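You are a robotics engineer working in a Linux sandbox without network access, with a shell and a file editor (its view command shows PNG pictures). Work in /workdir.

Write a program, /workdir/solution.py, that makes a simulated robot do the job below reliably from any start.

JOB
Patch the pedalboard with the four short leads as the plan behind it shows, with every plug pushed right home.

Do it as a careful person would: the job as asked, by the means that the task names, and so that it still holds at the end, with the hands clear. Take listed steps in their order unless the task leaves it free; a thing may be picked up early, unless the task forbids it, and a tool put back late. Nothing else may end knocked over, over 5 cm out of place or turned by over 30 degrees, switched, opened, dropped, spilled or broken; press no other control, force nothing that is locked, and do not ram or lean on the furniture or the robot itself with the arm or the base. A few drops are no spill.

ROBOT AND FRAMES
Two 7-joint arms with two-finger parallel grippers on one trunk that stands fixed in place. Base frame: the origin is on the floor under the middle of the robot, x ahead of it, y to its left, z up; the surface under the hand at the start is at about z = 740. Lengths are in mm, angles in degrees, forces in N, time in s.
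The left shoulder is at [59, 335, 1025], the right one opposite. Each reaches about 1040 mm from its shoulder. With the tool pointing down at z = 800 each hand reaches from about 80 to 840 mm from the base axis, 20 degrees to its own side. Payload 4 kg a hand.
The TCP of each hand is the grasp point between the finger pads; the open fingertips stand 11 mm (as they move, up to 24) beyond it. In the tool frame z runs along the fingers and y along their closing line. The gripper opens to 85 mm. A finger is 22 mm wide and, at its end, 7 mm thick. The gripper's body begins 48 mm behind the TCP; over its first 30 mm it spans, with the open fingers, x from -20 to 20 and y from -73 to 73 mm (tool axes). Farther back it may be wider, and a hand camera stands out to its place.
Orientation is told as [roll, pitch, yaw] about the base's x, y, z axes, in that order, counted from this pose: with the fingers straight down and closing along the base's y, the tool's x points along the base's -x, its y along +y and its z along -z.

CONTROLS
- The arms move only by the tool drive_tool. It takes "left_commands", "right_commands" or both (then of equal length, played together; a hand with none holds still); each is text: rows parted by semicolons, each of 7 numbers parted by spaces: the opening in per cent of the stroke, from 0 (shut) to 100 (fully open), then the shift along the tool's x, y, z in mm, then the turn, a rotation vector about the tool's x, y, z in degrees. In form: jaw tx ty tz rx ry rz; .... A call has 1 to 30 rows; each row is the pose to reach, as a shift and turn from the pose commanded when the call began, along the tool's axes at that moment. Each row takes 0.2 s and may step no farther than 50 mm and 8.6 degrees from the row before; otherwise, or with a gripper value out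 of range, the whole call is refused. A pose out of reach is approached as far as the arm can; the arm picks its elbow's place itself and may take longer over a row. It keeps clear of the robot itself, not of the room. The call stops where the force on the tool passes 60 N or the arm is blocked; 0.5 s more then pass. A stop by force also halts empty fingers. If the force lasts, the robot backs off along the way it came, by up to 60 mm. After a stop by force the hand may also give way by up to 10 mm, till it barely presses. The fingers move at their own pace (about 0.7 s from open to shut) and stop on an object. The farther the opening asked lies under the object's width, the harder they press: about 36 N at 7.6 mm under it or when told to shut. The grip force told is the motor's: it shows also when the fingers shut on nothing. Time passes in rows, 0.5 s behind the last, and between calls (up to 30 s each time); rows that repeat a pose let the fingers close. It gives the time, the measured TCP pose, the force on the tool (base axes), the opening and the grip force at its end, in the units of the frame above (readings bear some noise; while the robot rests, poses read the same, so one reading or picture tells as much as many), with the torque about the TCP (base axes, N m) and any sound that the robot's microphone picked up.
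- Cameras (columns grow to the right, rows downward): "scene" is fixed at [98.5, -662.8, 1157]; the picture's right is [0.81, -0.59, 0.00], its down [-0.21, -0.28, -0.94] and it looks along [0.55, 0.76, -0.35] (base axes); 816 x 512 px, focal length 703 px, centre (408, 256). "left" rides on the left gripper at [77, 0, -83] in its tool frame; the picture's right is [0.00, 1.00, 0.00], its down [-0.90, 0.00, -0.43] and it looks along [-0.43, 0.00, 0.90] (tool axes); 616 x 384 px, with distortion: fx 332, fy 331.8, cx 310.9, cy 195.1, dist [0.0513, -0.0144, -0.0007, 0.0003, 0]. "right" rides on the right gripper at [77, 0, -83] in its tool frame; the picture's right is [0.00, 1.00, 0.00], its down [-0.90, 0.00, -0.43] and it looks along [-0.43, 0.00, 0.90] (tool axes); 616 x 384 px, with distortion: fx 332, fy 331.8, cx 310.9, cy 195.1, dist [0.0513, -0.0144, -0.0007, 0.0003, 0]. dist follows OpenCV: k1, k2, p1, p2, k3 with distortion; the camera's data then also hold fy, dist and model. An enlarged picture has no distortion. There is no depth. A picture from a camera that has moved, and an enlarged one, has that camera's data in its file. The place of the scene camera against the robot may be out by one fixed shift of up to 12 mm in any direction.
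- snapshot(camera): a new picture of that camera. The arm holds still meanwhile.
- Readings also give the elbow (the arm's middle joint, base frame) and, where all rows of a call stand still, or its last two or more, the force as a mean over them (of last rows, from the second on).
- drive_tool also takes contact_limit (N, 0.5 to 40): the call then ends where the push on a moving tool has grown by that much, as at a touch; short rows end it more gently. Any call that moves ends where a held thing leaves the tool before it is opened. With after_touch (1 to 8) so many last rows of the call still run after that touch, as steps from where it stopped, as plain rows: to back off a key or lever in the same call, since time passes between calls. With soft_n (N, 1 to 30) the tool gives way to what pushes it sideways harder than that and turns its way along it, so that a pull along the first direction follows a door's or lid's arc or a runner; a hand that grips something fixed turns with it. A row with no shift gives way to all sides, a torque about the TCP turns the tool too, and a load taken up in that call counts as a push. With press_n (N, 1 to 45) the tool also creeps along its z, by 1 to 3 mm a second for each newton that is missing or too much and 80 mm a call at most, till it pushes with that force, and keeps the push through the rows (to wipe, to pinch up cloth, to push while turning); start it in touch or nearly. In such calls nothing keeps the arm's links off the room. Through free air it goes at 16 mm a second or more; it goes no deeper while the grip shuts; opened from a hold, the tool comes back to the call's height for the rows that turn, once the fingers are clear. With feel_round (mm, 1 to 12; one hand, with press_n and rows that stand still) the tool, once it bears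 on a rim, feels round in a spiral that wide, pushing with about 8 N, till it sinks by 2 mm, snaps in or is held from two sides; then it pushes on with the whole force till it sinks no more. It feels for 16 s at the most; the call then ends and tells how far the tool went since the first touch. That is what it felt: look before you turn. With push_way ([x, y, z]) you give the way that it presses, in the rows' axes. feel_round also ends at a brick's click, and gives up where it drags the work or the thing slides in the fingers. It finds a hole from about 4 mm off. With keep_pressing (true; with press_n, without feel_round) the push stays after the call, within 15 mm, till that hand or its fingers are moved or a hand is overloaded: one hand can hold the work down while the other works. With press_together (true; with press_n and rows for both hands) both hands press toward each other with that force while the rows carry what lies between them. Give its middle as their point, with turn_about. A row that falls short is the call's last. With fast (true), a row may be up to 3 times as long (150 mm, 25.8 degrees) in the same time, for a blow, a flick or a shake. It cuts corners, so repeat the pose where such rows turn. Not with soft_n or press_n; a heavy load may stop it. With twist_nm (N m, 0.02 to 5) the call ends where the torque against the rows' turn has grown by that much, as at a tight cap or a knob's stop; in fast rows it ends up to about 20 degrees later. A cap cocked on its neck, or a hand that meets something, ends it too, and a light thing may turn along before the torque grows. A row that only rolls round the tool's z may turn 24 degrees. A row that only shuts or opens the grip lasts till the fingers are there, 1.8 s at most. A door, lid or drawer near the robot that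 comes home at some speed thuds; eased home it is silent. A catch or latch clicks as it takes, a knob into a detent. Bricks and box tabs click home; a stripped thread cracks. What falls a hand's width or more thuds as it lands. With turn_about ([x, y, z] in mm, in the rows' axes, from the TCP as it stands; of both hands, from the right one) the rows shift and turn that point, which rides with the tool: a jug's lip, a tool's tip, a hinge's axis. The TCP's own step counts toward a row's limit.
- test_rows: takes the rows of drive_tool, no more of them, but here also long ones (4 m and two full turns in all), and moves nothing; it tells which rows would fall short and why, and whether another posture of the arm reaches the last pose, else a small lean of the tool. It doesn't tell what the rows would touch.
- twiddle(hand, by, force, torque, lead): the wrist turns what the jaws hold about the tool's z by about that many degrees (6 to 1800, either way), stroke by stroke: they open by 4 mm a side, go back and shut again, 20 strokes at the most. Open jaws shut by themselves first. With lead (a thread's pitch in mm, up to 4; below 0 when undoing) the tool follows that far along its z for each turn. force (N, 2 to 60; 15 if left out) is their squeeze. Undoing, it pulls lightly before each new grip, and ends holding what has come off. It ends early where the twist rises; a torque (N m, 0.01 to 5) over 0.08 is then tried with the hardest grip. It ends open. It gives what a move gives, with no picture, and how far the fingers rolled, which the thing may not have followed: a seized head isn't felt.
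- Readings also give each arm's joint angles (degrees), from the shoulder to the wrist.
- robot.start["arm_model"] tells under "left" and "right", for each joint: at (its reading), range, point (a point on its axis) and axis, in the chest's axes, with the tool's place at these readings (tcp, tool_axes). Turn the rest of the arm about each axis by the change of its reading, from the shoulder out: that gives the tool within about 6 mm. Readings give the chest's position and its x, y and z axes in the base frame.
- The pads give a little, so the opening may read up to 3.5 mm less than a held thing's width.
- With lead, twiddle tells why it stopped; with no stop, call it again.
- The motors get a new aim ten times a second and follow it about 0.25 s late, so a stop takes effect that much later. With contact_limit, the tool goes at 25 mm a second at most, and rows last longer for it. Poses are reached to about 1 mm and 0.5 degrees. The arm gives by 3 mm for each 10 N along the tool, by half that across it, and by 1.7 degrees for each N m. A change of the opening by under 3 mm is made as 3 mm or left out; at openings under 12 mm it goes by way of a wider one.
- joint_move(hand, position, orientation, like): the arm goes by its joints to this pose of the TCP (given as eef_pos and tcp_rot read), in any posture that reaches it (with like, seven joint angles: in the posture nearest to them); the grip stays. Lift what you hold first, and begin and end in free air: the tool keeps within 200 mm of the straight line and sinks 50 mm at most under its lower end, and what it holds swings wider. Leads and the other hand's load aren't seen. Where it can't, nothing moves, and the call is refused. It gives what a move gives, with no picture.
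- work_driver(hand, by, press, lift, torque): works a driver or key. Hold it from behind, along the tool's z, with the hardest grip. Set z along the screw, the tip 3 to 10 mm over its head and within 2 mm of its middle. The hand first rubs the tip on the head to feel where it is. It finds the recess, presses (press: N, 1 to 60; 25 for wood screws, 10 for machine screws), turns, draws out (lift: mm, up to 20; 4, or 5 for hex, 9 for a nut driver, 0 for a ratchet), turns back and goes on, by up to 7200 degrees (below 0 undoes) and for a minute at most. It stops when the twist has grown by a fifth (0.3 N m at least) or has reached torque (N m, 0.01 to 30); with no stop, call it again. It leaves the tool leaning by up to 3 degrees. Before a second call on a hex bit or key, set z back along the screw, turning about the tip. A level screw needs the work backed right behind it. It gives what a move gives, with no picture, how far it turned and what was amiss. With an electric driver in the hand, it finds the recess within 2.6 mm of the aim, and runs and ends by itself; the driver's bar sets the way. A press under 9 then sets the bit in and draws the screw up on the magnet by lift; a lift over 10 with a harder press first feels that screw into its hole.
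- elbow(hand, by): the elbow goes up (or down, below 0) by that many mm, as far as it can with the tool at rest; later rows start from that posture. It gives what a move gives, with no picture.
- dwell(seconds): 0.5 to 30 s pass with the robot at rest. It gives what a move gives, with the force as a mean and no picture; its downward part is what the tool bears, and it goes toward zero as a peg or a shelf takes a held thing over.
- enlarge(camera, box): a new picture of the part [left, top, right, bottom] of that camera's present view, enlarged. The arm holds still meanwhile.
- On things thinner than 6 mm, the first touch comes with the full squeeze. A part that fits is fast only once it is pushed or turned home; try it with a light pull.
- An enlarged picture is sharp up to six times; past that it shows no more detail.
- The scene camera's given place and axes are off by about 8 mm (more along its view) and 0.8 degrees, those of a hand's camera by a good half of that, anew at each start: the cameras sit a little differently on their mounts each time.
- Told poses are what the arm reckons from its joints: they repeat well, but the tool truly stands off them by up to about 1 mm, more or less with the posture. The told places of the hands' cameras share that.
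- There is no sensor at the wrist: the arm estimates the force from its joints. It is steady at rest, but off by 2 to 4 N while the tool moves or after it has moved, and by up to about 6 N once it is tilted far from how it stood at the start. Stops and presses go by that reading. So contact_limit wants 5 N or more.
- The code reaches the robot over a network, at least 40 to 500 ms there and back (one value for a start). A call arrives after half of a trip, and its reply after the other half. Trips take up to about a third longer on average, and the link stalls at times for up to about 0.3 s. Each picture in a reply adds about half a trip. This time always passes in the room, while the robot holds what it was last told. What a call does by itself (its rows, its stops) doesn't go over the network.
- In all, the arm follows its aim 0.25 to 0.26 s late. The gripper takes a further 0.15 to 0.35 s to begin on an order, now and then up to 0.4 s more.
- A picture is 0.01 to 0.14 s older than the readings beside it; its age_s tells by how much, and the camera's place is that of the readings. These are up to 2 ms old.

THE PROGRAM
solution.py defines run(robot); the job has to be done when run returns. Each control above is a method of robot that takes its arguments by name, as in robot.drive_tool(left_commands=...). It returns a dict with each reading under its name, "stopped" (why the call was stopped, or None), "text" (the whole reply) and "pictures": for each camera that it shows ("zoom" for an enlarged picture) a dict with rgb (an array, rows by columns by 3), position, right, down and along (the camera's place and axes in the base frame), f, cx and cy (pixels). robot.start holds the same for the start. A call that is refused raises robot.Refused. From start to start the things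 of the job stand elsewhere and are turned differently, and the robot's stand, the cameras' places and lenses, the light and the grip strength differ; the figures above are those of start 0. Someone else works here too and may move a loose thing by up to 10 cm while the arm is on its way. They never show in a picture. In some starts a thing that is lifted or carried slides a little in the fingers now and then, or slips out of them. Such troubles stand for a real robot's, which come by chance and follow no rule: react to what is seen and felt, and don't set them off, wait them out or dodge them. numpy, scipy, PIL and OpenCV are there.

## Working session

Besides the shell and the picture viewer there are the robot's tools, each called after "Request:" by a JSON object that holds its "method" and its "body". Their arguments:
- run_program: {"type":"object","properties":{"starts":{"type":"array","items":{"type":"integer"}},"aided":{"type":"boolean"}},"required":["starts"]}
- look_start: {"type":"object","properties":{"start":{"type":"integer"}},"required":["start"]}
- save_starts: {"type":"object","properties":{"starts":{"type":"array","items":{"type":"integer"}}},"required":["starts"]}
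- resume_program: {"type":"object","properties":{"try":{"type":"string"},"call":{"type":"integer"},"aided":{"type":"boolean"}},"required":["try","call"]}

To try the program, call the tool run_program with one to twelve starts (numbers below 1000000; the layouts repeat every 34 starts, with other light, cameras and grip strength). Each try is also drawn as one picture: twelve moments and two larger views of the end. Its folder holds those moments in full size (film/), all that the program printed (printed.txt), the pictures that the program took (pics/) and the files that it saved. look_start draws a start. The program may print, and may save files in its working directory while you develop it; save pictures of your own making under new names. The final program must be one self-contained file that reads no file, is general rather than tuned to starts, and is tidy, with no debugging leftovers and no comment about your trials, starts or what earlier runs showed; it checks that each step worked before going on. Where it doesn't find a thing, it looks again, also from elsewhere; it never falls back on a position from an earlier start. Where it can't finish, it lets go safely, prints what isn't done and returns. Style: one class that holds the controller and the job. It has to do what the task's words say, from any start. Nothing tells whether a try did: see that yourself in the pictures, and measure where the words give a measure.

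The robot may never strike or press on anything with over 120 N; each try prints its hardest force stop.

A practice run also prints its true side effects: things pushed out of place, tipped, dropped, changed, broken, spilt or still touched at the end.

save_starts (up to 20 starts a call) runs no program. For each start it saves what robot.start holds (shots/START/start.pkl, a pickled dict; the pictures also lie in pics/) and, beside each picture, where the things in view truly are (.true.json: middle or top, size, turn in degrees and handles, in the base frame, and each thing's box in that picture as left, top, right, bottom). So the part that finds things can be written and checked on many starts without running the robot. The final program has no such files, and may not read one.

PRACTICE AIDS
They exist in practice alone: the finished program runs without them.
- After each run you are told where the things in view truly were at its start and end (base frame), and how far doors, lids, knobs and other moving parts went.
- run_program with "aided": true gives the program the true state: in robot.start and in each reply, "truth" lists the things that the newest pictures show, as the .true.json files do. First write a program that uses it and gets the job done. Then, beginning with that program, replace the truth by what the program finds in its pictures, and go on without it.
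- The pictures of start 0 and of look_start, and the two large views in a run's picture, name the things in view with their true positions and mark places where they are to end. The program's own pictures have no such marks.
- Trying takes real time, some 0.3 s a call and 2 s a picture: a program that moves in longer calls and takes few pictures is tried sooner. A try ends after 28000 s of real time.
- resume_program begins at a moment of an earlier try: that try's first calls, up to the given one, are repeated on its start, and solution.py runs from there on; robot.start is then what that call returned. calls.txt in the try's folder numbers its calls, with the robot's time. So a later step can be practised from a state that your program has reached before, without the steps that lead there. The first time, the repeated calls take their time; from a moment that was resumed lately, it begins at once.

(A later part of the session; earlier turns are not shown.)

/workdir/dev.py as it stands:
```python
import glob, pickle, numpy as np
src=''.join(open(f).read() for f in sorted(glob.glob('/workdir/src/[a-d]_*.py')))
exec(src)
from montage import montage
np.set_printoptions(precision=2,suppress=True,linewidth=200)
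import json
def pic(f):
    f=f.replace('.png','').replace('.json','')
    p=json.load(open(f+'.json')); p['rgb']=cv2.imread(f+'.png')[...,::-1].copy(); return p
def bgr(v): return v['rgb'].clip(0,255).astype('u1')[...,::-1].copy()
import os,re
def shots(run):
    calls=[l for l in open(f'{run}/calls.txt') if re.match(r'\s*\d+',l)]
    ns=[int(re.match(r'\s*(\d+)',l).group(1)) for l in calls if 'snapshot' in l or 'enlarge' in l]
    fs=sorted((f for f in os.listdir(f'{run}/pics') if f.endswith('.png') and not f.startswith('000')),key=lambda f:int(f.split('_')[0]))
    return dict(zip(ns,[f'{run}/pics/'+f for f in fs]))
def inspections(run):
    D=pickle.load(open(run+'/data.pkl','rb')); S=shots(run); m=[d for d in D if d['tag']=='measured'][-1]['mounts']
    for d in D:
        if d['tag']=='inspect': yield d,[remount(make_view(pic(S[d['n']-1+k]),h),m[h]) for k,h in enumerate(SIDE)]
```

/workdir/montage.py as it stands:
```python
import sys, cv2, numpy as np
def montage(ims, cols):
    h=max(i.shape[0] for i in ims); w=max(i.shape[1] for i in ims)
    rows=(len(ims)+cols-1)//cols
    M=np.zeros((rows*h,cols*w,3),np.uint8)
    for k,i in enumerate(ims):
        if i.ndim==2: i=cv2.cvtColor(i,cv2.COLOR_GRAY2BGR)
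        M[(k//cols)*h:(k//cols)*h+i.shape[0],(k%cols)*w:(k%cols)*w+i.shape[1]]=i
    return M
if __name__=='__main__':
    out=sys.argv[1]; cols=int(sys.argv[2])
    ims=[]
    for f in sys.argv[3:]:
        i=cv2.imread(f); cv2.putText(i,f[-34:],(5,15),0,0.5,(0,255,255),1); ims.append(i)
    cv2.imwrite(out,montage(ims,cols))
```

Request:
{"method": "run_program", "body": {"starts": [51,52,53,54,55,56,57,58,59,60,61,62]}}

```text
start 51: the program ran to its end; ended at 625 s after 399 calls; force stops 0; side effects: none; picture: runs/024_start51/film.png
truly, at the start (base frame, mm): red patch lead middle [472.0, 53.0, 743.0]; red jack plug middle [474.0, 260.0, 747.0], turned 159.0 degrees; red jack plug middle [470.0, -154.0, 747.0], turned 169.0 degrees; yellow patch lead middle [511.0, 16.0, 743.0]; yellow jack plug middle [513.0, 223.0, 747.0], turned 174.0 degrees; yellow jack plug middle [509.0, -191.0, 747.0], turned 2.0 degrees; green patch lead middle [549.0, 68.0, 743.0]; green jack plug middle [544.0, 274.0, 747.0], turned 162.0 degrees; green jack plug middle [553.0, -139.0, 747.0], turned 24.0 degrees; purple patch lead middle [614.0, 21.0, 743.0]; purple jack plug middle [623.0, 228.0, 747.0], turned 172.0 degrees; purple jack plug middle [605.0, -186.0, 747.0], turned 1.0 degrees; green blade switch middle [483.0, -295.0, 763.0], turned -90.0 degrees; cream switch tip middle [458.0, -360.0, 748.0], turned -90.0 degrees; red scrap tray middle [548.0, 370.0, 756.0], turned -90.0 degrees; pedalboard middle [728.0, 8.0, 781.0], turned -90.0 degrees
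truly, at the end (base frame, mm): red patch lead middle [554.0, 46.0, 770.0]; red jack plug middle [654.0, 155.0, 781.0], turned -87.0 degrees; red jack plug middle [653.0, -72.0, 781.0], turned -92.0 degrees; yellow patch lead middle [543.0, -110.0, 765.0]; yellow jack plug middle [653.0, -24.0, 781.0], turned -89.0 degrees; yellow jack plug middle [653.0, -186.0, 781.0], turned -94.0 degrees; green patch lead middle [547.0, -44.0, 762.0]; green jack plug middle [654.0, 42.0, 781.0], turned -89.0 degrees; green jack plug middle [653.0, -138.0, 781.0], turned -92.0 degrees; purple patch lead middle [541.0, 143.0, 762.0]; purple jack plug middle [654.0, 204.0, 781.0], turned -86.0 degrees; purple jack plug middle [654.0, 89.0, 781.0], turned -91.0 degrees; green blade switch middle [483.0, -295.0, 763.0], turned -90.0 degrees; cream switch tip middle [458.0, -360.0, 748.0], turned -90.0 degrees; red scrap tray middle [548.0, 370.0, 756.0], turned -90.0 degrees

start 52: the program ran to its end; ended at 801 s after 396 calls; force stops 0; side effects: none; picture: runs/024_start52/film.png
truly, at the start (base frame, mm): red patch lead middle [495.0, -89.0, 743.0]; red jack plug middle [492.0, 118.0, 747.0], turned 161.0 degrees; red jack plug middle [498.0, -296.0, 747.0], turned 170.0 degrees; yellow patch lead middle [570.0, -57.0, 743.0]; yellow jack plug middle [560.0, 150.0, 747.0], turned 177.0 degrees; yellow jack plug middle [580.0, -263.0, 747.0], turned 6.0 degrees; green patch lead middle [627.0, -74.0, 743.0]; green jack plug middle [622.0, 133.0, 747.0], turned 165.0 degrees; green jack plug middle [631.0, -281.0, 747.0], turned 20.0 degrees; purple patch lead middle [685.0, -44.0, 743.0]; purple jack plug middle [690.0, 163.0, 747.0], turned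 173.0 degrees; purple jack plug middle [680.0, -251.0, 747.0], turned 2.0 degrees; red scrap tray middle [598.0, 270.0, 756.0], turned -90.0 degrees; blue shielding can middle [575.0, 465.0, 841.0], turned -90.0 degrees; dead white valve middle [575.0, 465.0, 839.0], turned -90.0 degrees; green blade switch middle [533.0, -395.0, 763.0], turned -90.0 degrees
truly, at the end (base frame, mm): red patch lead middle [613.0, 0.0, 770.0]; red jack plug middle [714.0, 109.0, 781.0], turned -88.0 degrees; red jack plug middle [713.0, -119.0, 781.0], turned -91.0 degrees; yellow patch lead middle [602.0, -156.0, 765.0]; yellow jack plug middle [713.0, -71.0, 781.0], turned -90.0 degrees; yellow jack plug middle [712.0, -233.0, 781.0], turned -92.0 degrees; green patch lead middle [606.0, -90.0, 762.0]; green jack plug middle [713.0, -5.0, 781.0], turned -90.0 degrees; green jack plug middle [712.0, -185.0, 781.0], turned -92.0 degrees; purple patch lead middle [601.0, 97.0, 762.0]; purple jack plug middle [715.0, 157.0, 781.0], turned -66.0 degrees; purple jack plug middle [714.0, 43.0, 781.0], turned -91.0 degrees; red scrap tray middle [598.0, 270.0, 756.0], turned -90.0 degrees; green blade switch middle [533.0, -395.0, 763.0], turned -90.0 degrees; cream switch tip middle [508.0, -460.0, 748.0], turned -90.0 degrees; blue shielding can middle [575.0, 465.0, 841.0], turned -90.0 degrees

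start 53: the program ran to its end; ended at 801 s after 401 calls; force stops 0; side effects: none; picture: runs/024_start53/film.png
truly, at the start (base frame, mm): red patch lead middle [498.0, -11.0, 743.0]; red jack plug middle [529.0, 193.0, 747.0], turned 151.0 degrees; red jack plug middle [466.0, -216.0, 747.0], turned 160.0 degrees; yellow patch lead middle [576.0, -15.0, 743.0]; yellow jack plug middle [574.0, 192.0, 747.0], turned 175.0 degrees; yellow jack plug middle [578.0, -222.0, 747.0], turned 4.0 degrees; green patch lead middle [624.0, -26.0, 743.0]; green jack plug middle [630.0, 181.0, 747.0], turned 162.0 degrees; green jack plug middle [619.0, -233.0, 747.0], turned 17.0 degrees; purple patch lead middle [689.0, 103.0, 743.0]; purple jack plug middle [721.0, 308.0, 747.0], turned 165.0 degrees; purple jack plug middle [657.0, -101.0, 747.0], turned -6.0 degrees; green blade switch middle [533.0, -345.0, 763.0], turned -90.0 degrees; red scrap tray middle [598.0, 320.0, 756.0], turned -90.0 degrees; cream switch tip middle [508.0, -410.0, 748.0], turned -90.0 degrees; red pickguard middle [672.0, -418.0, 763.0], turned -90.0 degrees
truly, at the end (base frame, mm): red patch lead middle [613.0, 35.0, 770.0]; red jack plug middle [715.0, 144.0, 781.0], turned -88.0 degrees; red jack plug middle [712.0, -84.0, 781.0], turned -92.0 degrees; yellow patch lead middle [601.0, -120.0, 765.0]; yellow jack plug middle [712.0, -36.0, 781.0], turned -90.0 degrees; yellow jack plug middle [710.0, -198.0, 781.0], turned -93.0 degrees; green patch lead middle [605.0, -54.0, 762.0]; green jack plug middle [713.0, 30.0, 781.0], turned -90.0 degrees; green jack plug middle [711.0, -150.0, 781.0], turned -93.0 degrees; purple patch lead middle [601.0,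 133.0, 762.0]; purple jack plug middle [715.0, 192.0, 781.0], turned -88.0 degrees; purple jack plug middle [714.0, 78.0, 781.0], turned -92.0 degrees; green blade switch middle [533.0, -345.0, 763.0], turned -90.0 degrees; red scrap tray middle [598.0, 320.0, 756.0], turned -90.0 degrees; cream switch tip middle [508.0, -410.0, 748.0], turned -90.0 degrees

start 54: the program ran to its end; ended at 755 s after 425 calls; force stops 0; side effects: none; picture: runs/024_start54/film.png
truly, at the start (base frame, mm): red patch lead middle [497.0, -30.0, 743.0]; red jack plug middle [504.0, 176.0, 747.0], turned 158.0 degrees; red jack plug middle [491.0, -237.0, 747.0], turned 167.0 degrees; yellow patch lead middle [551.0, -9.0, 743.0]; yellow jack plug middle [551.0, 197.0, 747.0], turned 172.0 degrees; yellow jack plug middle [549.0, -217.0, 747.0], turned 4.0 degrees; green patch lead middle [644.0, 87.0, 745.0]; green jack plug middle [703.0, 284.0, 748.0], turned -2.0 degrees; green jack plug middle [576.0, -108.0, 747.0], turned 165.0 degrees; purple patch lead middle [621.0, 6.0, 743.0]; purple jack plug middle [608.0, 213.0, 747.0], turned 176.0 degrees; purple jack plug middle [630.0, -200.0, 747.0], turned -1.0 degrees; green blade switch middle [483.0, -345.0, 763.0], turned -90.0 degrees; cream switch tip middle [458.0, -410.0, 748.0], turned -90.0 degrees; red scrap tray middle [548.0, 320.0, 756.0], turned -90.0 degrees; red pickguard middle [622.0, -418.0, 763.0], turned -90.0 degrees
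truly, at the end (base frame, mm): red patch lead middle [564.0, 27.0, 771.0]; red jack plug middle [665.0, 136.0, 781.0], turned -88.0 degrees; red jack plug middle [664.0, -91.0, 781.0], turned -93.0 degrees; yellow patch lead middle [554.0, -128.0, 764.0]; yellow jack plug middle [664.0, -43.0, 781.0], turned -89.0 degrees; yellow jack plug middle [663.0, -206.0, 781.0], turned -92.0 degrees; green patch lead middle [553.0, 135.0, 762.0]; green jack plug middle [666.0, 185.0, 781.0], turned -89.0 degrees; green jack plug middle [665.0, 70.0, 781.0], turned -91.0 degrees; purple patch lead middle [557.0, -71.0, 763.0]; purple jack plug middle [665.0, 22.0, 781.0], turned -89.0 degrees; purple jack plug middle [663.0, -157.0, 781.0], turned -94.0 degrees; green blade switch middle [483.0, -345.0, 763.0], turned -90.0 degrees; red scrap tray middle [546.0, 321.0, 756.0], turned -90.0 degrees; cream switch tip middle [458.0, -410.0, 748.0], turned -90.0 degrees

start 55: the program ran to its end; ended at 754 s after 400 calls; force stops 0; side effects: none; picture: runs/024_start55/film.png
truly, at the start (base frame, mm): red patch lead middle [467.0, -77.0, 743.0]; red jack plug middle [471.0, 130.0, 747.0], turned 159.0 degrees; red jack plug middle [464.0, -284.0, 747.0], turned 168.0 degrees; yellow patch lead middle [538.0, -49.0, 743.0]; yellow jack plug middle [548.0, 157.0, 747.0], turned 171.0 degrees; yellow jack plug middle [528.0, -256.0, 747.0], turned 0.0 degrees; green patch lead middle [581.0, -66.0, 743.0]; green jack plug middle [581.0, 141.0, 747.0], turned 163.0 degrees; green jack plug middle [581.0, -273.0, 747.0], turned 21.0 degrees; purple patch lead middle [630.0, -42.0, 743.0]; purple jack plug middle [626.0, 165.0, 747.0], turned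 175.0 degrees; purple jack plug middle [634.0, -249.0, 747.0], turned 4.0 degrees; green blade switch middle [483.0, -395.0, 763.0], turned -90.0 degrees; red scrap tray middle [548.0, 270.0, 756.0], turned -90.0 degrees; cream switch tip middle [458.0, -460.0, 748.0], turned -90.0 degrees; red pickguard middle [622.0, -468.0, 763.0], turned -90.0 degrees
truly, at the end (base frame, mm): red patch lead middle [573.0, 0.0, 771.0]; red jack plug middle [671.0, 113.0, 781.0], turned -86.0 degrees; red jack plug middle [676.0, -115.0, 781.0], turned -90.0 degrees; yellow patch lead middle [567.0, -155.0, 763.0]; yellow jack plug middle [675.0, -67.0, 781.0], turned -88.0 degrees; yellow jack plug middle [679.0, -229.0, 781.0], turned -90.0 degrees; green patch lead middle [570.0, -98.0, 767.0]; green jack plug middle [673.0, -1.0, 781.0], turned 92.0 degrees; green jack plug middle [678.0, -181.0, 781.0], turned 90.0 degrees; purple patch lead middle [558.0, 97.0, 762.0]; purple jack plug middle [669.0, 161.0, 781.0], turned -87.0 degrees; purple jack plug middle [672.0, 47.0, 781.0], turned -90.0 degrees; green blade switch middle [483.0, -395.0, 763.0], turned -90.0 degrees; red scrap tray middle [548.0, 270.0, 756.0], turned -90.0 degrees; cream switch tip middle [458.0, -460.0, 748.0], turned -90.0 degrees; blue shielding can middle [525.0, 465.0, 841.0], turned -90.0 degrees

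start 56: the program ran to its end; ended at 633 s after 398 calls; force stops 0; side effects: none; picture: runs/024_start56/film.png
truly, at the start (base frame, mm): red patch lead middle [457.0, 45.0, 743.0]; red jack plug middle [429.0, 250.0, 747.0], turned 168.0 degrees; red jack plug middle [484.0, -160.0, 747.0], turned 177.0 degrees; yellow patch lead middle [519.0, -10.0, 743.0]; yellow jack plug middle [501.0, 196.0, 747.0], turned 179.0 degrees; yellow jack plug middle [537.0, -216.0, 747.0], turned 8.0 degrees; green patch lead middle [582.0, -33.0, 743.0]; green jack plug middle [582.0, 174.0, 747.0], turned 163.0 degrees; green jack plug middle [582.0, -240.0, 747.0], turned 18.0 degrees; purple patch lead middle [621.0, -20.0, 743.0]; purple jack plug middle [618.0, 187.0, 747.0], turned 175.0 degrees; purple jack plug middle [624.0, -227.0, 747.0], turned 4.0 degrees; red scrap tray middle [548.0, 320.0, 756.0], turned -90.0 degrees; blue shielding can middle [525.0, 515.0, 841.0], turned -90.0 degrees; dead white valve middle [525.0, 515.0, 839.0], turned -90.0 degrees; green blade switch middle [483.0, -345.0, 763.0], turned -90.0 degrees
truly, at the end (base frame, mm): red patch lead middle [558.0, 62.0, 769.0]; red jack plug middle [657.0, 173.0, 781.0], turned -87.0 degrees; red jack plug middle [658.0, -55.0, 781.0], turned -91.0 degrees; yellow patch lead middle [549.0, -93.0, 764.0]; yellow jack plug middle [658.0, -7.0, 781.0], turned -89.0 degrees; yellow jack plug middle [659.0, -169.0, 781.0], turned -92.0 degrees; green patch lead middle [552.0, -27.0, 761.0]; green jack plug middle [657.0, 59.0, 781.0], turned -89.0 degrees; green jack plug middle [659.0, -121.0, 781.0], turned -93.0 degrees; purple patch lead middle [544.0, 160.0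, 762.0]; purple jack plug middle [656.0, 221.0, 781.0], turned -88.0 degrees; purple jack plug middle [657.0, 107.0, 781.0], turned -90.0 degrees; red scrap tray middle [548.0, 320.0, 756.0], turned -90.0 degrees; green blade switch middle [483.0, -345.0, 763.0], turned -90.0 degrees; cream switch tip middle [458.0, -410.0, 748.0], turned -90.0 degrees; blue shielding can middle [525.0, 515.0, 841.0], turned -90.0 degrees

start 57: the program ran to its end; ended at 636 s after 392 calls; force stops 0; side effects: none; picture: runs/024_start57/film.png
truly, at the start (base frame, mm): red patch lead middle [493.0, 7.0, 743.0]; red jack plug middle [488.0, 214.0, 747.0], turned 161.0 degrees; red jack plug middle [497.0, -200.0, 747.0], turned 170.0 degrees; yellow patch lead middle [537.0, 0.0, 743.0]; yellow jack plug middle [537.0, 207.0, 747.0], turned 174.0 degrees; yellow jack plug middle [537.0, -207.0, 747.0], turned 3.0 degrees; green patch lead middle [580.0, -35.0, 743.0]; green jack plug middle [589.0, 171.0, 747.0], turned 161.0 degrees; green jack plug middle [570.0, -242.0, 747.0], turned 16.0 degrees; purple patch lead middle [626.0, 17.0, 743.0]; purple jack plug middle [627.0, 224.0, 747.0], turned 174.0 degrees; purple jack plug middle [626.0, -190.0, 747.0], turned 3.0 degrees; red scrap tray middle [548.0, 320.0, 756.0], turned -90.0 degrees; green blade switch middle [483.0, -345.0, 763.0], turned -90.0 degrees; cream switch tip middle [458.0, -410.0, 748.0], turned -90.0 degrees; blue shielding can middle [525.0, 515.0, 841.0], turned -90.0 degrees
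truly, at the end (base frame, mm): red patch lead middle [569.0, 44.0, 770.0]; red jack plug middle [672.0, 150.0, 781.0], turned -84.0 degrees; red jack plug middle [664.0, -78.0, 781.0], turned -94.0 degrees; yellow patch lead middle [553.0, -112.0, 765.0]; yellow jack plug middle [666.0, -30.0, 781.0], turned -91.0 degrees; yellow jack plug middle [661.0, -192.0, 781.0], turned -95.0 degrees; green patch lead middle [559.0, -46.0, 762.0]; green jack plug middle [668.0, 36.0, 781.0], turned -91.0 degrees; green jack plug middle [662.0, -144.0, 781.0], turned -94.0 degrees; purple patch lead middle [559.0, 141.0, 762.0]; purple jack plug middle [674.0, 198.0, 781.0], turned -90.0 degrees; purple jack plug middle [670.0, 84.0, 781.0], turned -93.0 degrees; red scrap tray middle [548.0, 320.0, 756.0], turned -90.0 degrees; green blade switch middle [483.0, -345.0, 763.0], turned -90.0 degrees; cream switch tip middle [458.0, -410.0, 748.0], turned -90.0 degrees; blue shielding can middle [525.0, 515.0, 841.0], turned -90.0 degrees

start 58: the program ran to its end; ended at 705 s after 400 calls; force stops 0; side effects: none; picture: runs/024_start58/film.png
truly, at the start (base frame, mm): red patch lead middle [457.0, -132.0, 743.0]; red jack plug middle [415.0, 71.0, 747.0], turned 172.0 degrees; red jack plug middle [500.0, -334.0, 747.0], turned -179.0 degrees; yellow patch lead middle [542.0, -117.0, 743.0]; yellow jack plug middle [547.0, 90.0, 747.0], turned 173.0 degrees; yellow jack plug middle [538.0, -324.0, 747.0], turned 2.0 degrees; green patch lead middle [587.0, -119.0, 743.0]; green jack plug middle [585.0, 88.0, 747.0], turned 164.0 degrees; green jack plug middle [589.0, -326.0, 747.0], turned 19.0 degrees; purple patch lead middle [631.0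, -116.0, 743.0]; purple jack plug middle [630.0, 91.0, 747.0], turned 175.0 degrees; purple jack plug middle [633.0, -323.0, 747.0], turned 4.0 degrees; red scrap tray middle [548.0, 220.0, 756.0], turned -90.0 degrees; blue shielding can middle [525.0, 415.0, 841.0], turned -90.0 degrees; green blade switch middle [483.0, -445.0, 763.0], turned -90.0 degrees; cream switch tip middle [458.0, -510.0, 748.0], turned -90.0 degrees
truly, at the end (base frame, mm): red patch lead middle [568.0, -30.0, 770.0]; red jack plug middle [669.0, 78.0, 781.0], turned -87.0 degrees; red jack plug middle [665.0, -150.0, 781.0], turned -93.0 degrees; yellow patch lead middle [555.0, -186.0, 765.0]; yellow jack plug middle [666.0, -102.0, 781.0], turned -90.0 degrees; yellow jack plug middle [663.0, -264.0, 781.0], turned -94.0 degrees; green patch lead middle [559.0, -119.0, 763.0]; green jack plug middle [667.0, -36.0, 781.0], turned -90.0 degrees; green jack plug middle [664.0, -216.0, 781.0], turned -94.0 degrees; purple patch lead middle [556.0, 67.0, 762.0]; purple jack plug middle [670.0, 126.0, 781.0], turned -88.0 degrees; purple jack plug middle [668.0, 12.0, 781.0], turned -92.0 degrees; red scrap tray middle [548.0, 220.0, 756.0], turned -90.0 degrees; green blade switch middle [483.0, -445.0, 763.0], turned -90.0 degrees; blue shielding can middle [525.0, 415.0, 841.0], turned -90.0 degrees; cream switch tip middle [458.0, -510.0, 748.0], turned -90.0 degrees

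start 59: the program ran to its end; ended at 684 s after 393 calls; force stops 0; side effects: none; picture: runs/024_start59/film.png
truly, at the start (base frame, mm): red patch lead middle [489.0, -38.0, 743.0]; red jack plug middle [501.0, 169.0, 747.0], turned 157.0 degrees; red jack plug middle [477.0, -244.0, 747.0], turned 166.0 degrees; yellow patch lead middle [529.0, -35.0, 743.0]; yellow jack plug middle [544.0, 171.0, 747.0], turned 170.0 degrees; yellow jack plug middle [513.0, -242.0, 747.0], turned -1.0 degrees; green patch lead middle [585.0, -30.0, 743.0]; green jack plug middle [581.0, 177.0, 747.0], turned 165.0 degrees; green jack plug middle [589.0, -237.0, 747.0], turned 19.0 degrees; purple patch lead middle [623.0, -4.0, 743.0]; purple jack plug middle [614.0, 203.0, 747.0], turned 176.0 degrees; purple jack plug middle [631.0, -211.0, 747.0], turned 5.0 degrees; green blade switch middle [483.0, -345.0, 763.0], turned -90.0 degrees; red scrap tray middle [548.0, 320.0, 756.0], turned -90.0 degrees; cream switch tip middle [458.0, -410.0, 748.0], turned -90.0 degrees; blue shielding can middle [525.0, 515.0, 841.0], turned -90.0 degrees
truly, at the end (base frame, mm): red patch lead middle [560.0, 40.0, 770.0]; red jack plug middle [661.0, 150.0, 781.0], turned -89.0 degrees; red jack plug middle [660.0, -78.0, 781.0], turned -90.0 degrees; yellow patch lead middle [549.0, -116.0, 765.0]; yellow jack plug middle [660.0, -30.0, 781.0], turned -89.0 degrees; yellow jack plug middle [659.0, -192.0, 781.0], turned -92.0 degrees; green patch lead middle [553.0, -49.0, 763.0]; green jack plug middle [660.0, 36.0, 781.0], turned -90.0 degrees; green jack plug middle [659.0, -144.0, 781.0], turned -92.0 degrees; purple patch lead middle [548.0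, 137.0, 762.0]; purple jack plug middle [661.0, 198.0, 781.0], turned -89.0 degrees; purple jack plug middle [660.0, 84.0, 781.0], turned -91.0 degrees; green blade switch middle [483.0, -345.0, 763.0], turned -90.0 degrees; red scrap tray middle [548.0, 320.0, 756.0], turned -90.0 degrees; cream switch tip middle [458.0, -410.0, 748.0], turned -90.0 degrees

start 60: the program ran to its end; ended at 670 s after 395 calls; force stops 0; side effects: none; picture: runs/024_start60/film.png
truly, at the start (base frame, mm): red patch lead middle [480.0, -6.0, 743.0]; red jack plug middle [485.0, 200.0, 747.0], turned 159.0 degrees; red jack plug middle [475.0, -213.0, 747.0], turned 168.0 degrees; yellow patch lead middle [521.0, -23.0, 743.0]; yellow jack plug middle [516.0, 184.0, 747.0], turned 175.0 degrees; yellow jack plug middle [526.0, -230.0, 747.0], turned 4.0 degrees; green patch lead middle [574.0, -24.0, 743.0]; green jack plug middle [557.0, 182.0, 747.0], turned 168.0 degrees; green jack plug middle [591.0, -230.0, 747.0], turned 23.0 degrees; purple patch lead middle [627.0, -20.0, 743.0]; purple jack plug middle [622.0, 187.0, 747.0], turned 175.0 degrees; purple jack plug middle [631.0, -227.0, 747.0], turned 4.0 degrees; red scrap tray middle [548.0, 320.0, 756.0], turned -90.0 degrees; green blade switch middle [483.0, -345.0, 763.0], turned -90.0 degrees; blue shielding can middle [525.0, 515.0, 841.0], turned -90.0 degrees; cream switch tip middle [458.0, -410.0, 748.0], turned -90.0 degrees
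truly, at the end (base frame, mm): red patch lead middle [564.0, 44.0, 769.0]; red jack plug middle [669.0, 149.0, 781.0], turned -89.0 degrees; red jack plug middle [657.0, -79.0, 781.0], turned -94.0 degrees; yellow patch lead middle [546.0, -111.0, 764.0]; yellow jack plug middle [660.0, -31.0, 781.0], turned -91.0 degrees; yellow jack plug middle [652.0, -192.0, 781.0], turned 116.0 degrees; green patch lead middle [553.0, -45.0, 761.0]; green jack plug middle [663.0, 35.0, 781.0], turned -92.0 degrees; green jack plug middle [654.0, -145.0, 781.0], turned -95.0 degrees; purple patch lead middle [555.0, 142.0, 762.0]; purple jack plug middle [671.0, 197.0, 781.0], turned -91.0 degrees; purple jack plug middle [666.0, 83.0, 781.0], turned -94.0 degrees; red scrap tray middle [548.0, 320.0, 756.0], turned -90.0 degrees; green blade switch middle [483.0, -345.0, 763.0], turned -90.0 degrees; cream switch tip middle [458.0, -410.0, 748.0], turned -90.0 degrees; blue shielding can middle [525.0, 515.0, 841.0], turned -90.0 degrees

start 61: the program ran to its end; ended at 664 s after 397 calls; force stops 0; side effects: none; picture: runs/024_start61/film.png
truly, at the start (base frame, mm): red patch lead middle [452.0, -6.0, 743.0]; red jack plug middle [447.0, 201.0, 747.0], turned 162.0 degrees; red jack plug middle [458.0, -213.0, 747.0], turned 171.0 degrees; yellow patch lead middle [516.0, -11.0, 743.0]; yellow jack plug middle [508.0, 196.0, 747.0], turned 176.0 degrees; yellow jack plug middle [524.0, -218.0, 747.0], turned 5.0 degrees; green patch lead middle [577.0, 7.0, 743.0]; green jack plug middle [571.0, 214.0, 747.0], turned 165.0 degrees; green jack plug middle [582.0, -200.0, 747.0], turned 20.0 degrees; purple patch lead middle [617.0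, -2.0, 743.0]; purple jack plug middle [608.0, 204.0, 747.0], turned 177.0 degrees; purple jack plug middle [626.0, -209.0, 747.0], turned 6.0 degrees; red scrap tray middle [548.0, 320.0, 756.0], turned -90.0 degrees; green blade switch middle [483.0, -345.0, 763.0], turned -90.0 degrees; blue shielding can middle [525.0, 515.0, 841.0], turned -90.0 degrees; dead white valve middle [525.0, 515.0, 839.0], turned -90.0 degrees
truly, at the end (base frame, mm): red patch lead middle [569.0, 23.0, 771.0]; red jack plug middle [666.0, 137.0, 781.0], turned -83.0 degrees; red jack plug middle [673.0, -91.0, 781.0], turned -90.0 degrees; yellow patch lead middle [564.0, -133.0, 765.0]; yellow jack plug middle [671.0, -43.0, 781.0], turned -88.0 degrees; yellow jack plug middle [677.0, -205.0, 781.0], turned -90.0 degrees; green patch lead middle [565.0, -67.0, 762.0]; green jack plug middle [669.0, 23.0, 781.0], turned -87.0 degrees; green jack plug middle [675.0, -157.0, 781.0], turned -90.0 degrees; purple patch lead middle [553.0, 120.0, 762.0]; purple jack plug middle [664.0, 185.0, 781.0], turned -85.0 degrees; purple jack plug middle [668.0, 71.0, 781.0], turned -89.0 degrees; green blade switch middle [483.0, -345.0, 763.0], turned -90.0 degrees; red scrap tray middle [548.0, 320.0, 756.0], turned -90.0 degrees; cream switch tip middle [458.0, -410.0, 748.0], turned -90.0 degrees

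start 62: the program ran to its end; ended at 760 s after 398 calls; force stops 0; side effects: none; picture: runs/024_start62/film.png
truly, at the start (base frame, mm): red patch lead middle [476.0, -32.0, 743.0]; red jack plug middle [492.0, 174.0, 747.0], turned 155.0 degrees; red jack plug middle [459.0, -239.0, 747.0], turned 165.0 degrees; yellow patch lead middle [535.0, -34.0, 743.0]; yellow jack plug middle [529.0, 173.0, 747.0], turned 176.0 degrees; yellow jack plug middle [541.0, -241.0, 747.0], turned 5.0 degrees; green patch lead middle [584.0, -19.0, 743.0]; green jack plug middle [592.0, 187.0, 747.0], turned 161.0 degrees; green jack plug middle [577.0, -226.0, 747.0], turned 16.0 degrees; purple patch lead middle [632.0, 13.0, 743.0]; purple jack plug middle [634.0, 220.0, 747.0], turned 174.0 degrees; purple jack plug middle [629.0, -194.0, 747.0], turned 3.0 degrees; green blade switch middle [483.0, -345.0, 763.0], turned -90.0 degrees; cream switch tip middle [458.0, -410.0, 748.0], turned -90.0 degrees; red scrap tray middle [548.0, 320.0, 756.0], turned -90.0 degrees; red pickguard middle [622.0, -418.0, 763.0], turned -90.0 degrees
truly, at the end (base frame, mm): red patch lead middle [563.0, 22.0, 770.0]; red jack plug middle [667.0, 129.0, 781.0], turned -89.0 degrees; red jack plug middle [659.0, -98.0, 781.0], turned -93.0 degrees; yellow patch lead middle [548.0, -132.0, 765.0]; yellow jack plug middle [661.0, -50.0, 781.0], turned -91.0 degrees; yellow jack plug middle [655.0, -212.0, 781.0], turned -96.0 degrees; green patch lead middle [554.0, -66.0, 763.0]; green jack plug middle [663.0, 16.0, 781.0], turned -91.0 degrees; green jack plug middle [657.0, -164.0, 781.0], turned -94.0 degrees; purple patch lead middle [554.0, 121.0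, 762.0]; purple jack plug middle [669.0, 178.0, 781.0], turned -90.0 degrees; purple jack plug middle [665.0, 63.0, 781.0], turned -92.0 degrees; green blade switch middle [483.0, -345.0, 763.0], turned -90.0 degrees; red scrap tray middle [548.0, 320.0, 756.0], turned -90.0 degrees; cream switch tip middle [458.0, -410.0, 748.0], turned -90.0 degrees
```

```bash
cd /workdir && python3 - <<'E'
from dev import *
ims=[]
for r in (55,54,60):
    S=shots(f'runs/024_start{r}'); ns=sorted(S)[-4:-2]
    for n in ns:
        i=cv2.imread(S[n])[::-1,::-1].copy(); cv2.putText(i,f'{r} call {n}',(4,14),0,.5,(0,255,255),1); ims.append(i)
cv2.imwrite('v/a.png',montage(ims,2))
E
cat runs/024_*/printed.txt
```

```text
(no output)
```

View /workdir/v/a.png

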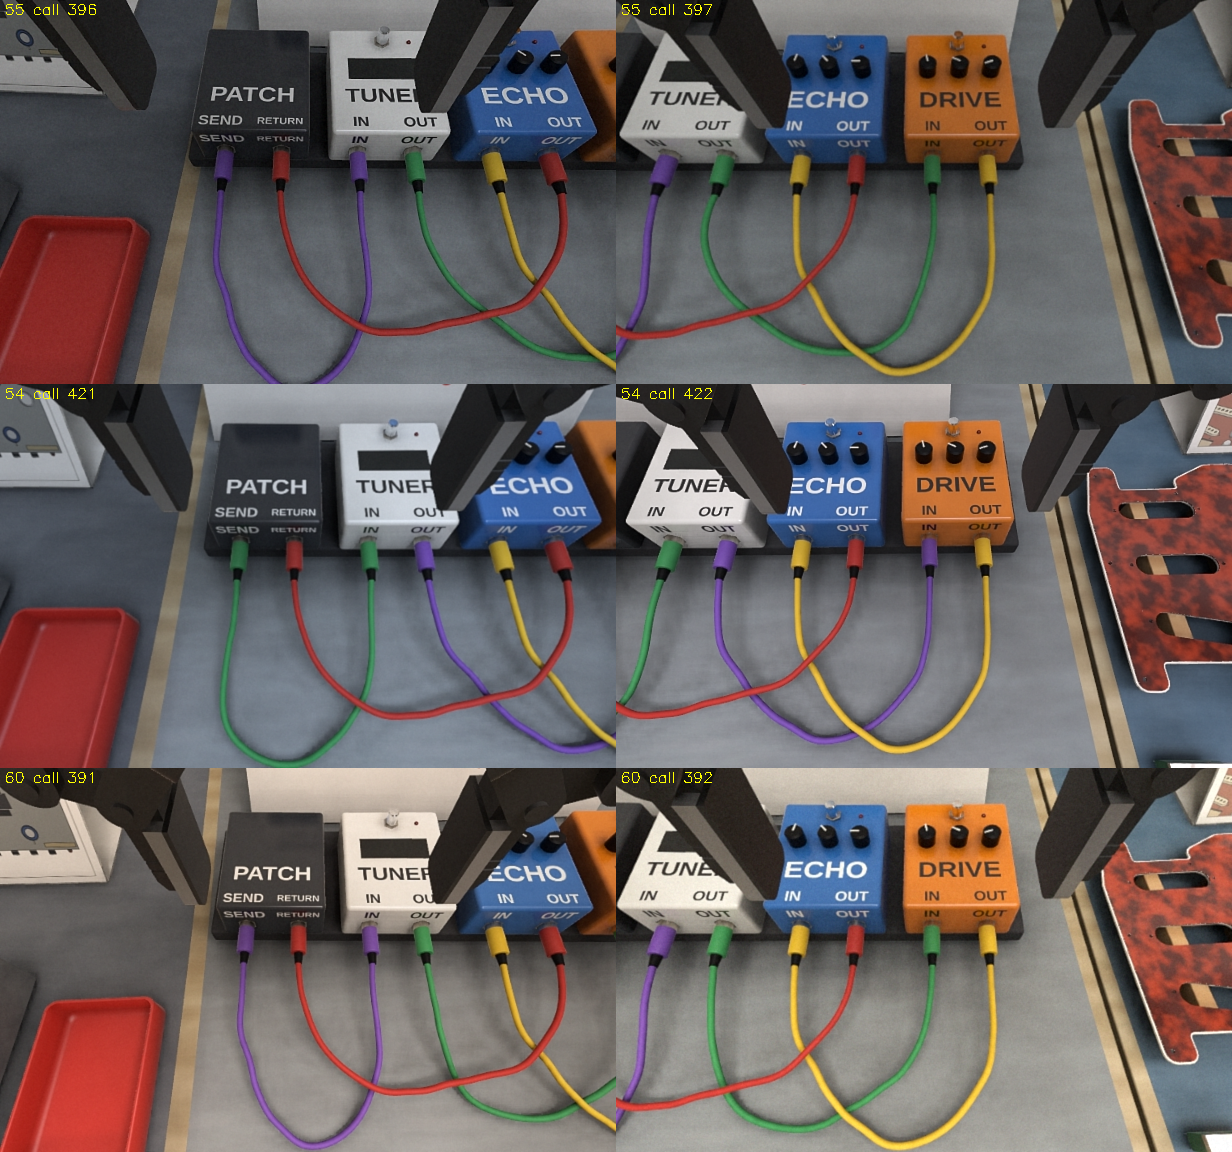

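```bash
cd /workdir && cmp solution.py final_v2.py && wc -l solution.py && ls && sed -n 1,200p solution.py
```

```text
1172 solution.py
__pycache__
base.py
build.sh
cam.py
cpics.py
dev.py
exp.sh
final_v1.py
final_v2.py
fp.pkl
fp.py
fp2.py
montage.py
pics
rep.py
runs
shots
solution.py
src
src_bak_014
src_bak_020
src_bak_023
start0
t1.py
t10.py
t11.py
t12.py
t13.py
t14.py
t15.py
t16.py
t17.py
t18.py
t2.py
t3.py
t4.py
t5.py
t6.py
t7.py
t8.py
t9.py
top.py
v
x1.py
x2.py
x3.py
x4.py
x5.py
x6.py
"""Patch a pedalboard with four short leads, as the plan behind it shows.

The robot measures the board, reads the plan and lays the leads out side by side. Then one hand
takes each plug to its socket and pushes it home, while the other holds the board down. After
every step it looks at the board and the leads anew. Lengths are in mm, angles in degrees.
"""

from itertools import permutations

import cv2
import numpy as np
from scipy.optimize import least_squares
from scipy.spatial.transform import Rotation

UP = np.array([0.0, 0.0, 1.0])
TOOL_DOWN = np.diag([-1.0, 1.0, -1.0])
SIDE = {"left": 1, "right": -1}
OTHER = {"left": "right", "right": "left"}

# The robot. OUTLINE: back from the shut fingertips, half the thickness, half the width.
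TABLE_GUESS = 740.0
SHOULDER_PLACE, WRIST, LONGEST_STRETCH = np.array([59.0, 335.0, 1025.0]), 309.5, 705.0
POSTURE = [-11, 28, -48, 82, 22, 80, 143]
YAW_MIDDLE, YAW_RANGE = 85.0, 110.0
STROKE, FINGERTIP = 85.0, 24.5
OUTLINE = np.array([[0, 11, 7], [37, 11, 14], [45, 19, 27], [51, 20, 32], [65, 20, 38], [94, 25, 52]])
CAMERA_PLACE = np.array([77.0, 0.0, -83.0])
CAMERA_AXES = np.array([[0, 1, 0], [-0.902, 0, -0.431], [-0.431, 0, 0.902]]).T

# The board's frame lies midway between the sockets: x into the pedals, y left, z up.
SOCKET_HEIGHT = 40.0
PEDAL_Y = (171.0, 57.0, -57.0, -171.0)
PEDAL_HALF_WIDTH, PEDAL_DEPTH, PEDAL_FOOT, PEDAL_TOP = 47.0, 120.0, -20.0, 25.0
PLATE_HALF_WIDTH = 235.0
SOCKETS = np.array([[0.0, y + dy, 0.0] for y in PEDAL_Y for dy in (24, -24)])
HOLE_RADIUS, NUT_RADIUS = 3.7, 6.8

# The plan card's frame lies in the middle of its row of drawn sockets.
CARD_LEAN, DRAWN_HEIGHT = 19.0, 145.0
DRAWN_PEDALS = (151.0, 50.3, -50.3, -151.0)
DRAWN_HALF_WIDTH, DRAWN_FOOT, DRAWN_TOP = 46.0, -11.0, 62.0

# A plug's frame lies in the middle of its barrel, with x toward the tip.
BARREL_RADIUS, PIN_RADIUS = 7.0, 3.2
BOOT_END, BARREL_END, SHOULDER, TIP = -22.5, 12.5, 17.5, 47.5
CABLE_RADIUS = 3.0
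LEAST_SCORE, SURE_SCORE = 0.55, 0.8
LEADS = ("red", "yellow", "green", "purple")

# Poses before the board: x, y, height over the table, yaw, pitch, lean.
INSPECTING_POSE, SURVEY_POSE, PARKING_POSE = (-80, 135, 215), (-270, 135, 320), (-270, 360, 320)
MEASURING_POSES = (INSPECTING_POSE, (-70, 150, 130, 0, -25, 0), (-60, 130, 115, -15, -15, 35),
                   (-70, 160, 115, 45, -20, 0), (-90, 200, 110, 90, -10, 0))
READING_POSES = ((-40, 125, 210, -10, -52), (-40, 150, 260, -20, -45), (-90, 125, 190, 0, -50))
LAID_DISTANCES, LAID_ASIDE = (130, 255, 315, 360), {"left": 178.0, "right": 206.0}
CLEAR_HEIGHT, HOVER, GRIP_PITCH = 125.0, 85.0, -10.0
HOLDING_FORCES, PUSHING_FORCES = (36, 31, 26), (24, 28, 32, 36)
USUAL_HOLD, AIMING_GAP = np.array([-2.0, 0.0, 19.0, 9.5, 0.0]), 15.0

# Hue (degrees) and least chroma in the plane of log(R/G) and log(B/G).
COLOURS = {"red": (-5, 0.55), "yellow": (-80, 0.58), "green": (-145, 0.4),
           "purple": (62, 0.38), "orange": (-66, 0.8), "blue": (144, 0.5)}


def require(condition, trouble):
    if not condition:
        raise RuntimeError(trouble)


def turn(axes, angles):
    return Rotation.from_euler(axes, angles, degrees=True).as_matrix()


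def unit(vector):
    return vector / np.linalg.norm(vector, axis=-1, keepdims=True)


def grid(*axes):
    """All combinations of the given values, one in each row."""
    return np.stack(np.meshgrid(*axes, indexing="ij"), -1).reshape(-1, len(axes)).astype(float)


def place(poses, points):
    """Points of a level frame in the base frame, for poses (x, y, z, yaw)."""
    poses = np.asarray(poses, float)[..., None, :]
    points = np.atleast_2d(points)
    cos, sin = np.cos(np.radians(poses[..., 3])), np.sin(np.radians(poses[..., 3]))
    x, y, z = points[..., 0], points[..., 1], points[..., 2]
    return poses[..., :3] + np.stack([cos * x - sin * y, sin * x + cos * y, z + 0 * cos], -1)


def within(pose, points):
    """Base-frame points in the level frame (x, y, z, yaw)."""
    return (np.asarray(points, float) - pose[:3]) @ turn("z", pose[3])


# ---------------------------------------------------------------- pictures

def make_view(picture, hand):
    """A picture as an ideal pinhole view, with its camera as the robot tells it."""
    focal = np.array([picture["f"], picture.get("fy", picture["f"])], float)
    centre = np.array([picture["cx"], picture["cy"]], float) - 0.5
    rgb = np.ascontiguousarray(picture["rgb"])
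    if picture.get("dist") is not None:
        matrix = np.array([[focal[0], 0, centre[0]], [0, focal[1], centre[1]], [0, 0, 1]])
        maps = cv2.initUndistortRectifyMap(matrix, np.array(picture["dist"], float), None, matrix,
                                           rgb.shape[1::-1], cv2.CV_32FC1)
        rgb = cv2.remap(rgb, *maps, cv2.INTER_CUBIC, borderMode=cv2.BORDER_REPLICATE)
    axes = np.array([picture["right"], picture["down"], picture["along"]], float).T
    return {"rgb": rgb.astype(np.float32), "focal": focal, "centre": centre, "hand": hand,
            "eye": np.array(picture["position"], float), "axes": axes, "maps": {}}


def remount(view, mount):
    """The view with its camera shifted (mm) and turned (degrees) in its own axes."""
    twist = Rotation.from_rotvec(mount[3:], degrees=True).as_matrix()
    return dict(view, eye=view["eye"] + view["axes"] @ mount[:3], axes=view["axes"] @ twist)


def project(view, points):
    local = (points - view["eye"]) @ view["axes"]
    return local[..., :2] / np.maximum(local[..., 2:], 1e-3) * view["focal"] + view["centre"]


def picture_size(view):
    return np.array(view["rgb"].shape[1::-1])


def in_picture(view, points, border=0):
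    pixels = project(view, points)
    return ((pixels >= border) & (pixels <= picture_size(view) - 1 - border)).all(-1)


def read_pixels(image, pixels):
    """Interpolated values of an image at any array of pixels; zero outside it."""
    flat = np.clip(pixels.reshape(-1, 2), -9, 9999).astype(np.float32)
    padded = np.concatenate([flat, np.zeros((-len(flat) % 512, 2), np.float32)])
    values = cv2.remap(image, padded.reshape(-1, 512, 2), None, cv2.INTER_LINEAR)
    return values.reshape(len(padded), -1)[:len(flat)].reshape(pixels.shape[:-1] + image.shape[2:])


def sample(view, image, points):
    return read_pixels(image, project(view, points))


def colour_map(view, name):
    """How surely each pixel has the named colour, from 0 to 1."""
    if name not in view["maps"]:
        log = np.log(cv2.GaussianBlur(view["rgb"], (0, 0), 0.7) + 8)
        a, b = log[..., 0] - log[..., 1], log[..., 2] - log[..., 1]
        hue, least = COLOURS[name]
        off = np.abs((np.degrees(np.arctan2(b, a)) - hue + 180) % 360 - 180)
        strong = np.clip((np.hypot(a, b) - least) / 0.3 + 0.5, 0, 1)
        view["maps"][name] = (strong * np.clip((32 - off) / 12, 0, 1)).astype(np.float32)
    return view["maps"][name]


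def tint_at(views, colours, points):
    """How surely any of the views shows one of these colours at the points."""
    return np.max([sample(view, colour_map(view, colour), points) for view in views for colour in colours], 0)


def brightness(view):
    if "light" not in view["maps"]:
        view["maps"]["light"] = np.log(cv2.GaussianBlur(view["rgb"].mean(2), (0, 0), 0.7) + 8)
    return view["maps"]["light"]


# ---------------------------------------------------------------- the board

def socket_response(view, board, socket, reach):
    """How much the face looks like a dark hole in a ring, round where a socket should be."""
    step = 0.25
    ring = np.arange(-NUT_RADIUS, NUT_RADIUS + step, step)
    ring -= ring.mean()
    radius = np.hypot(*np.meshgrid(ring, ring))
    mask = (radius <= NUT_RADIUS).astype(np.float32)
    template = np.clip((radius - HOLE_RADIUS) / 1.2 + 0.5, 0, 1).astype(np.float32)
    shifts = np.arange(-reach, reach + step / 2, step)
    span = np.arange(len(shifts) + len(ring) - 1) * step
    span -= span.mean()
    pixels = project(view, place(board, SOCKETS[socket] + grid([0], span, span)))
    patch = read_pixels(np.sqrt(view["rgb"].max(2)), pixels.clip(0, picture_size(view) - 1)).reshape(len(span), -1)
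    patch[::2] += 0.2  # Fine stripes, so that a blank patch matches nothing.
    match = cv2.matchTemplate(patch, template, cv2.TM_CCOEFF_NORMED, mask=mask)
    return np.clip(np.nan_to_num(match), -1, 1), shifts


def find_sockets(view, board, sockets, reach, least=0.72):
    """The pixels of those empty sockets that the view shows clearly."""
    sockets = [s for s in sockets if in_picture(view, place(board, SOCKETS[s]), 4)[0]]
    found = {}
    if not sockets:
        return found
    responses, shifts = zip(*(socket_response(view, board, s, reach) for s in sockets))
    shifts = shifts[0]
    total = sum(cv2.dilate(np.maximum(r, 0), np.ones((9, 9))) ** 3 for r in responses)
    i, j = np.unravel_index(total.argmax(), total.shape)
    near = np.hypot(*np.meshgrid(shifts - shifts[i], shifts - shifts[j], indexing="ij")) < 4
    for socket, response in zip(sockets, responses):
```

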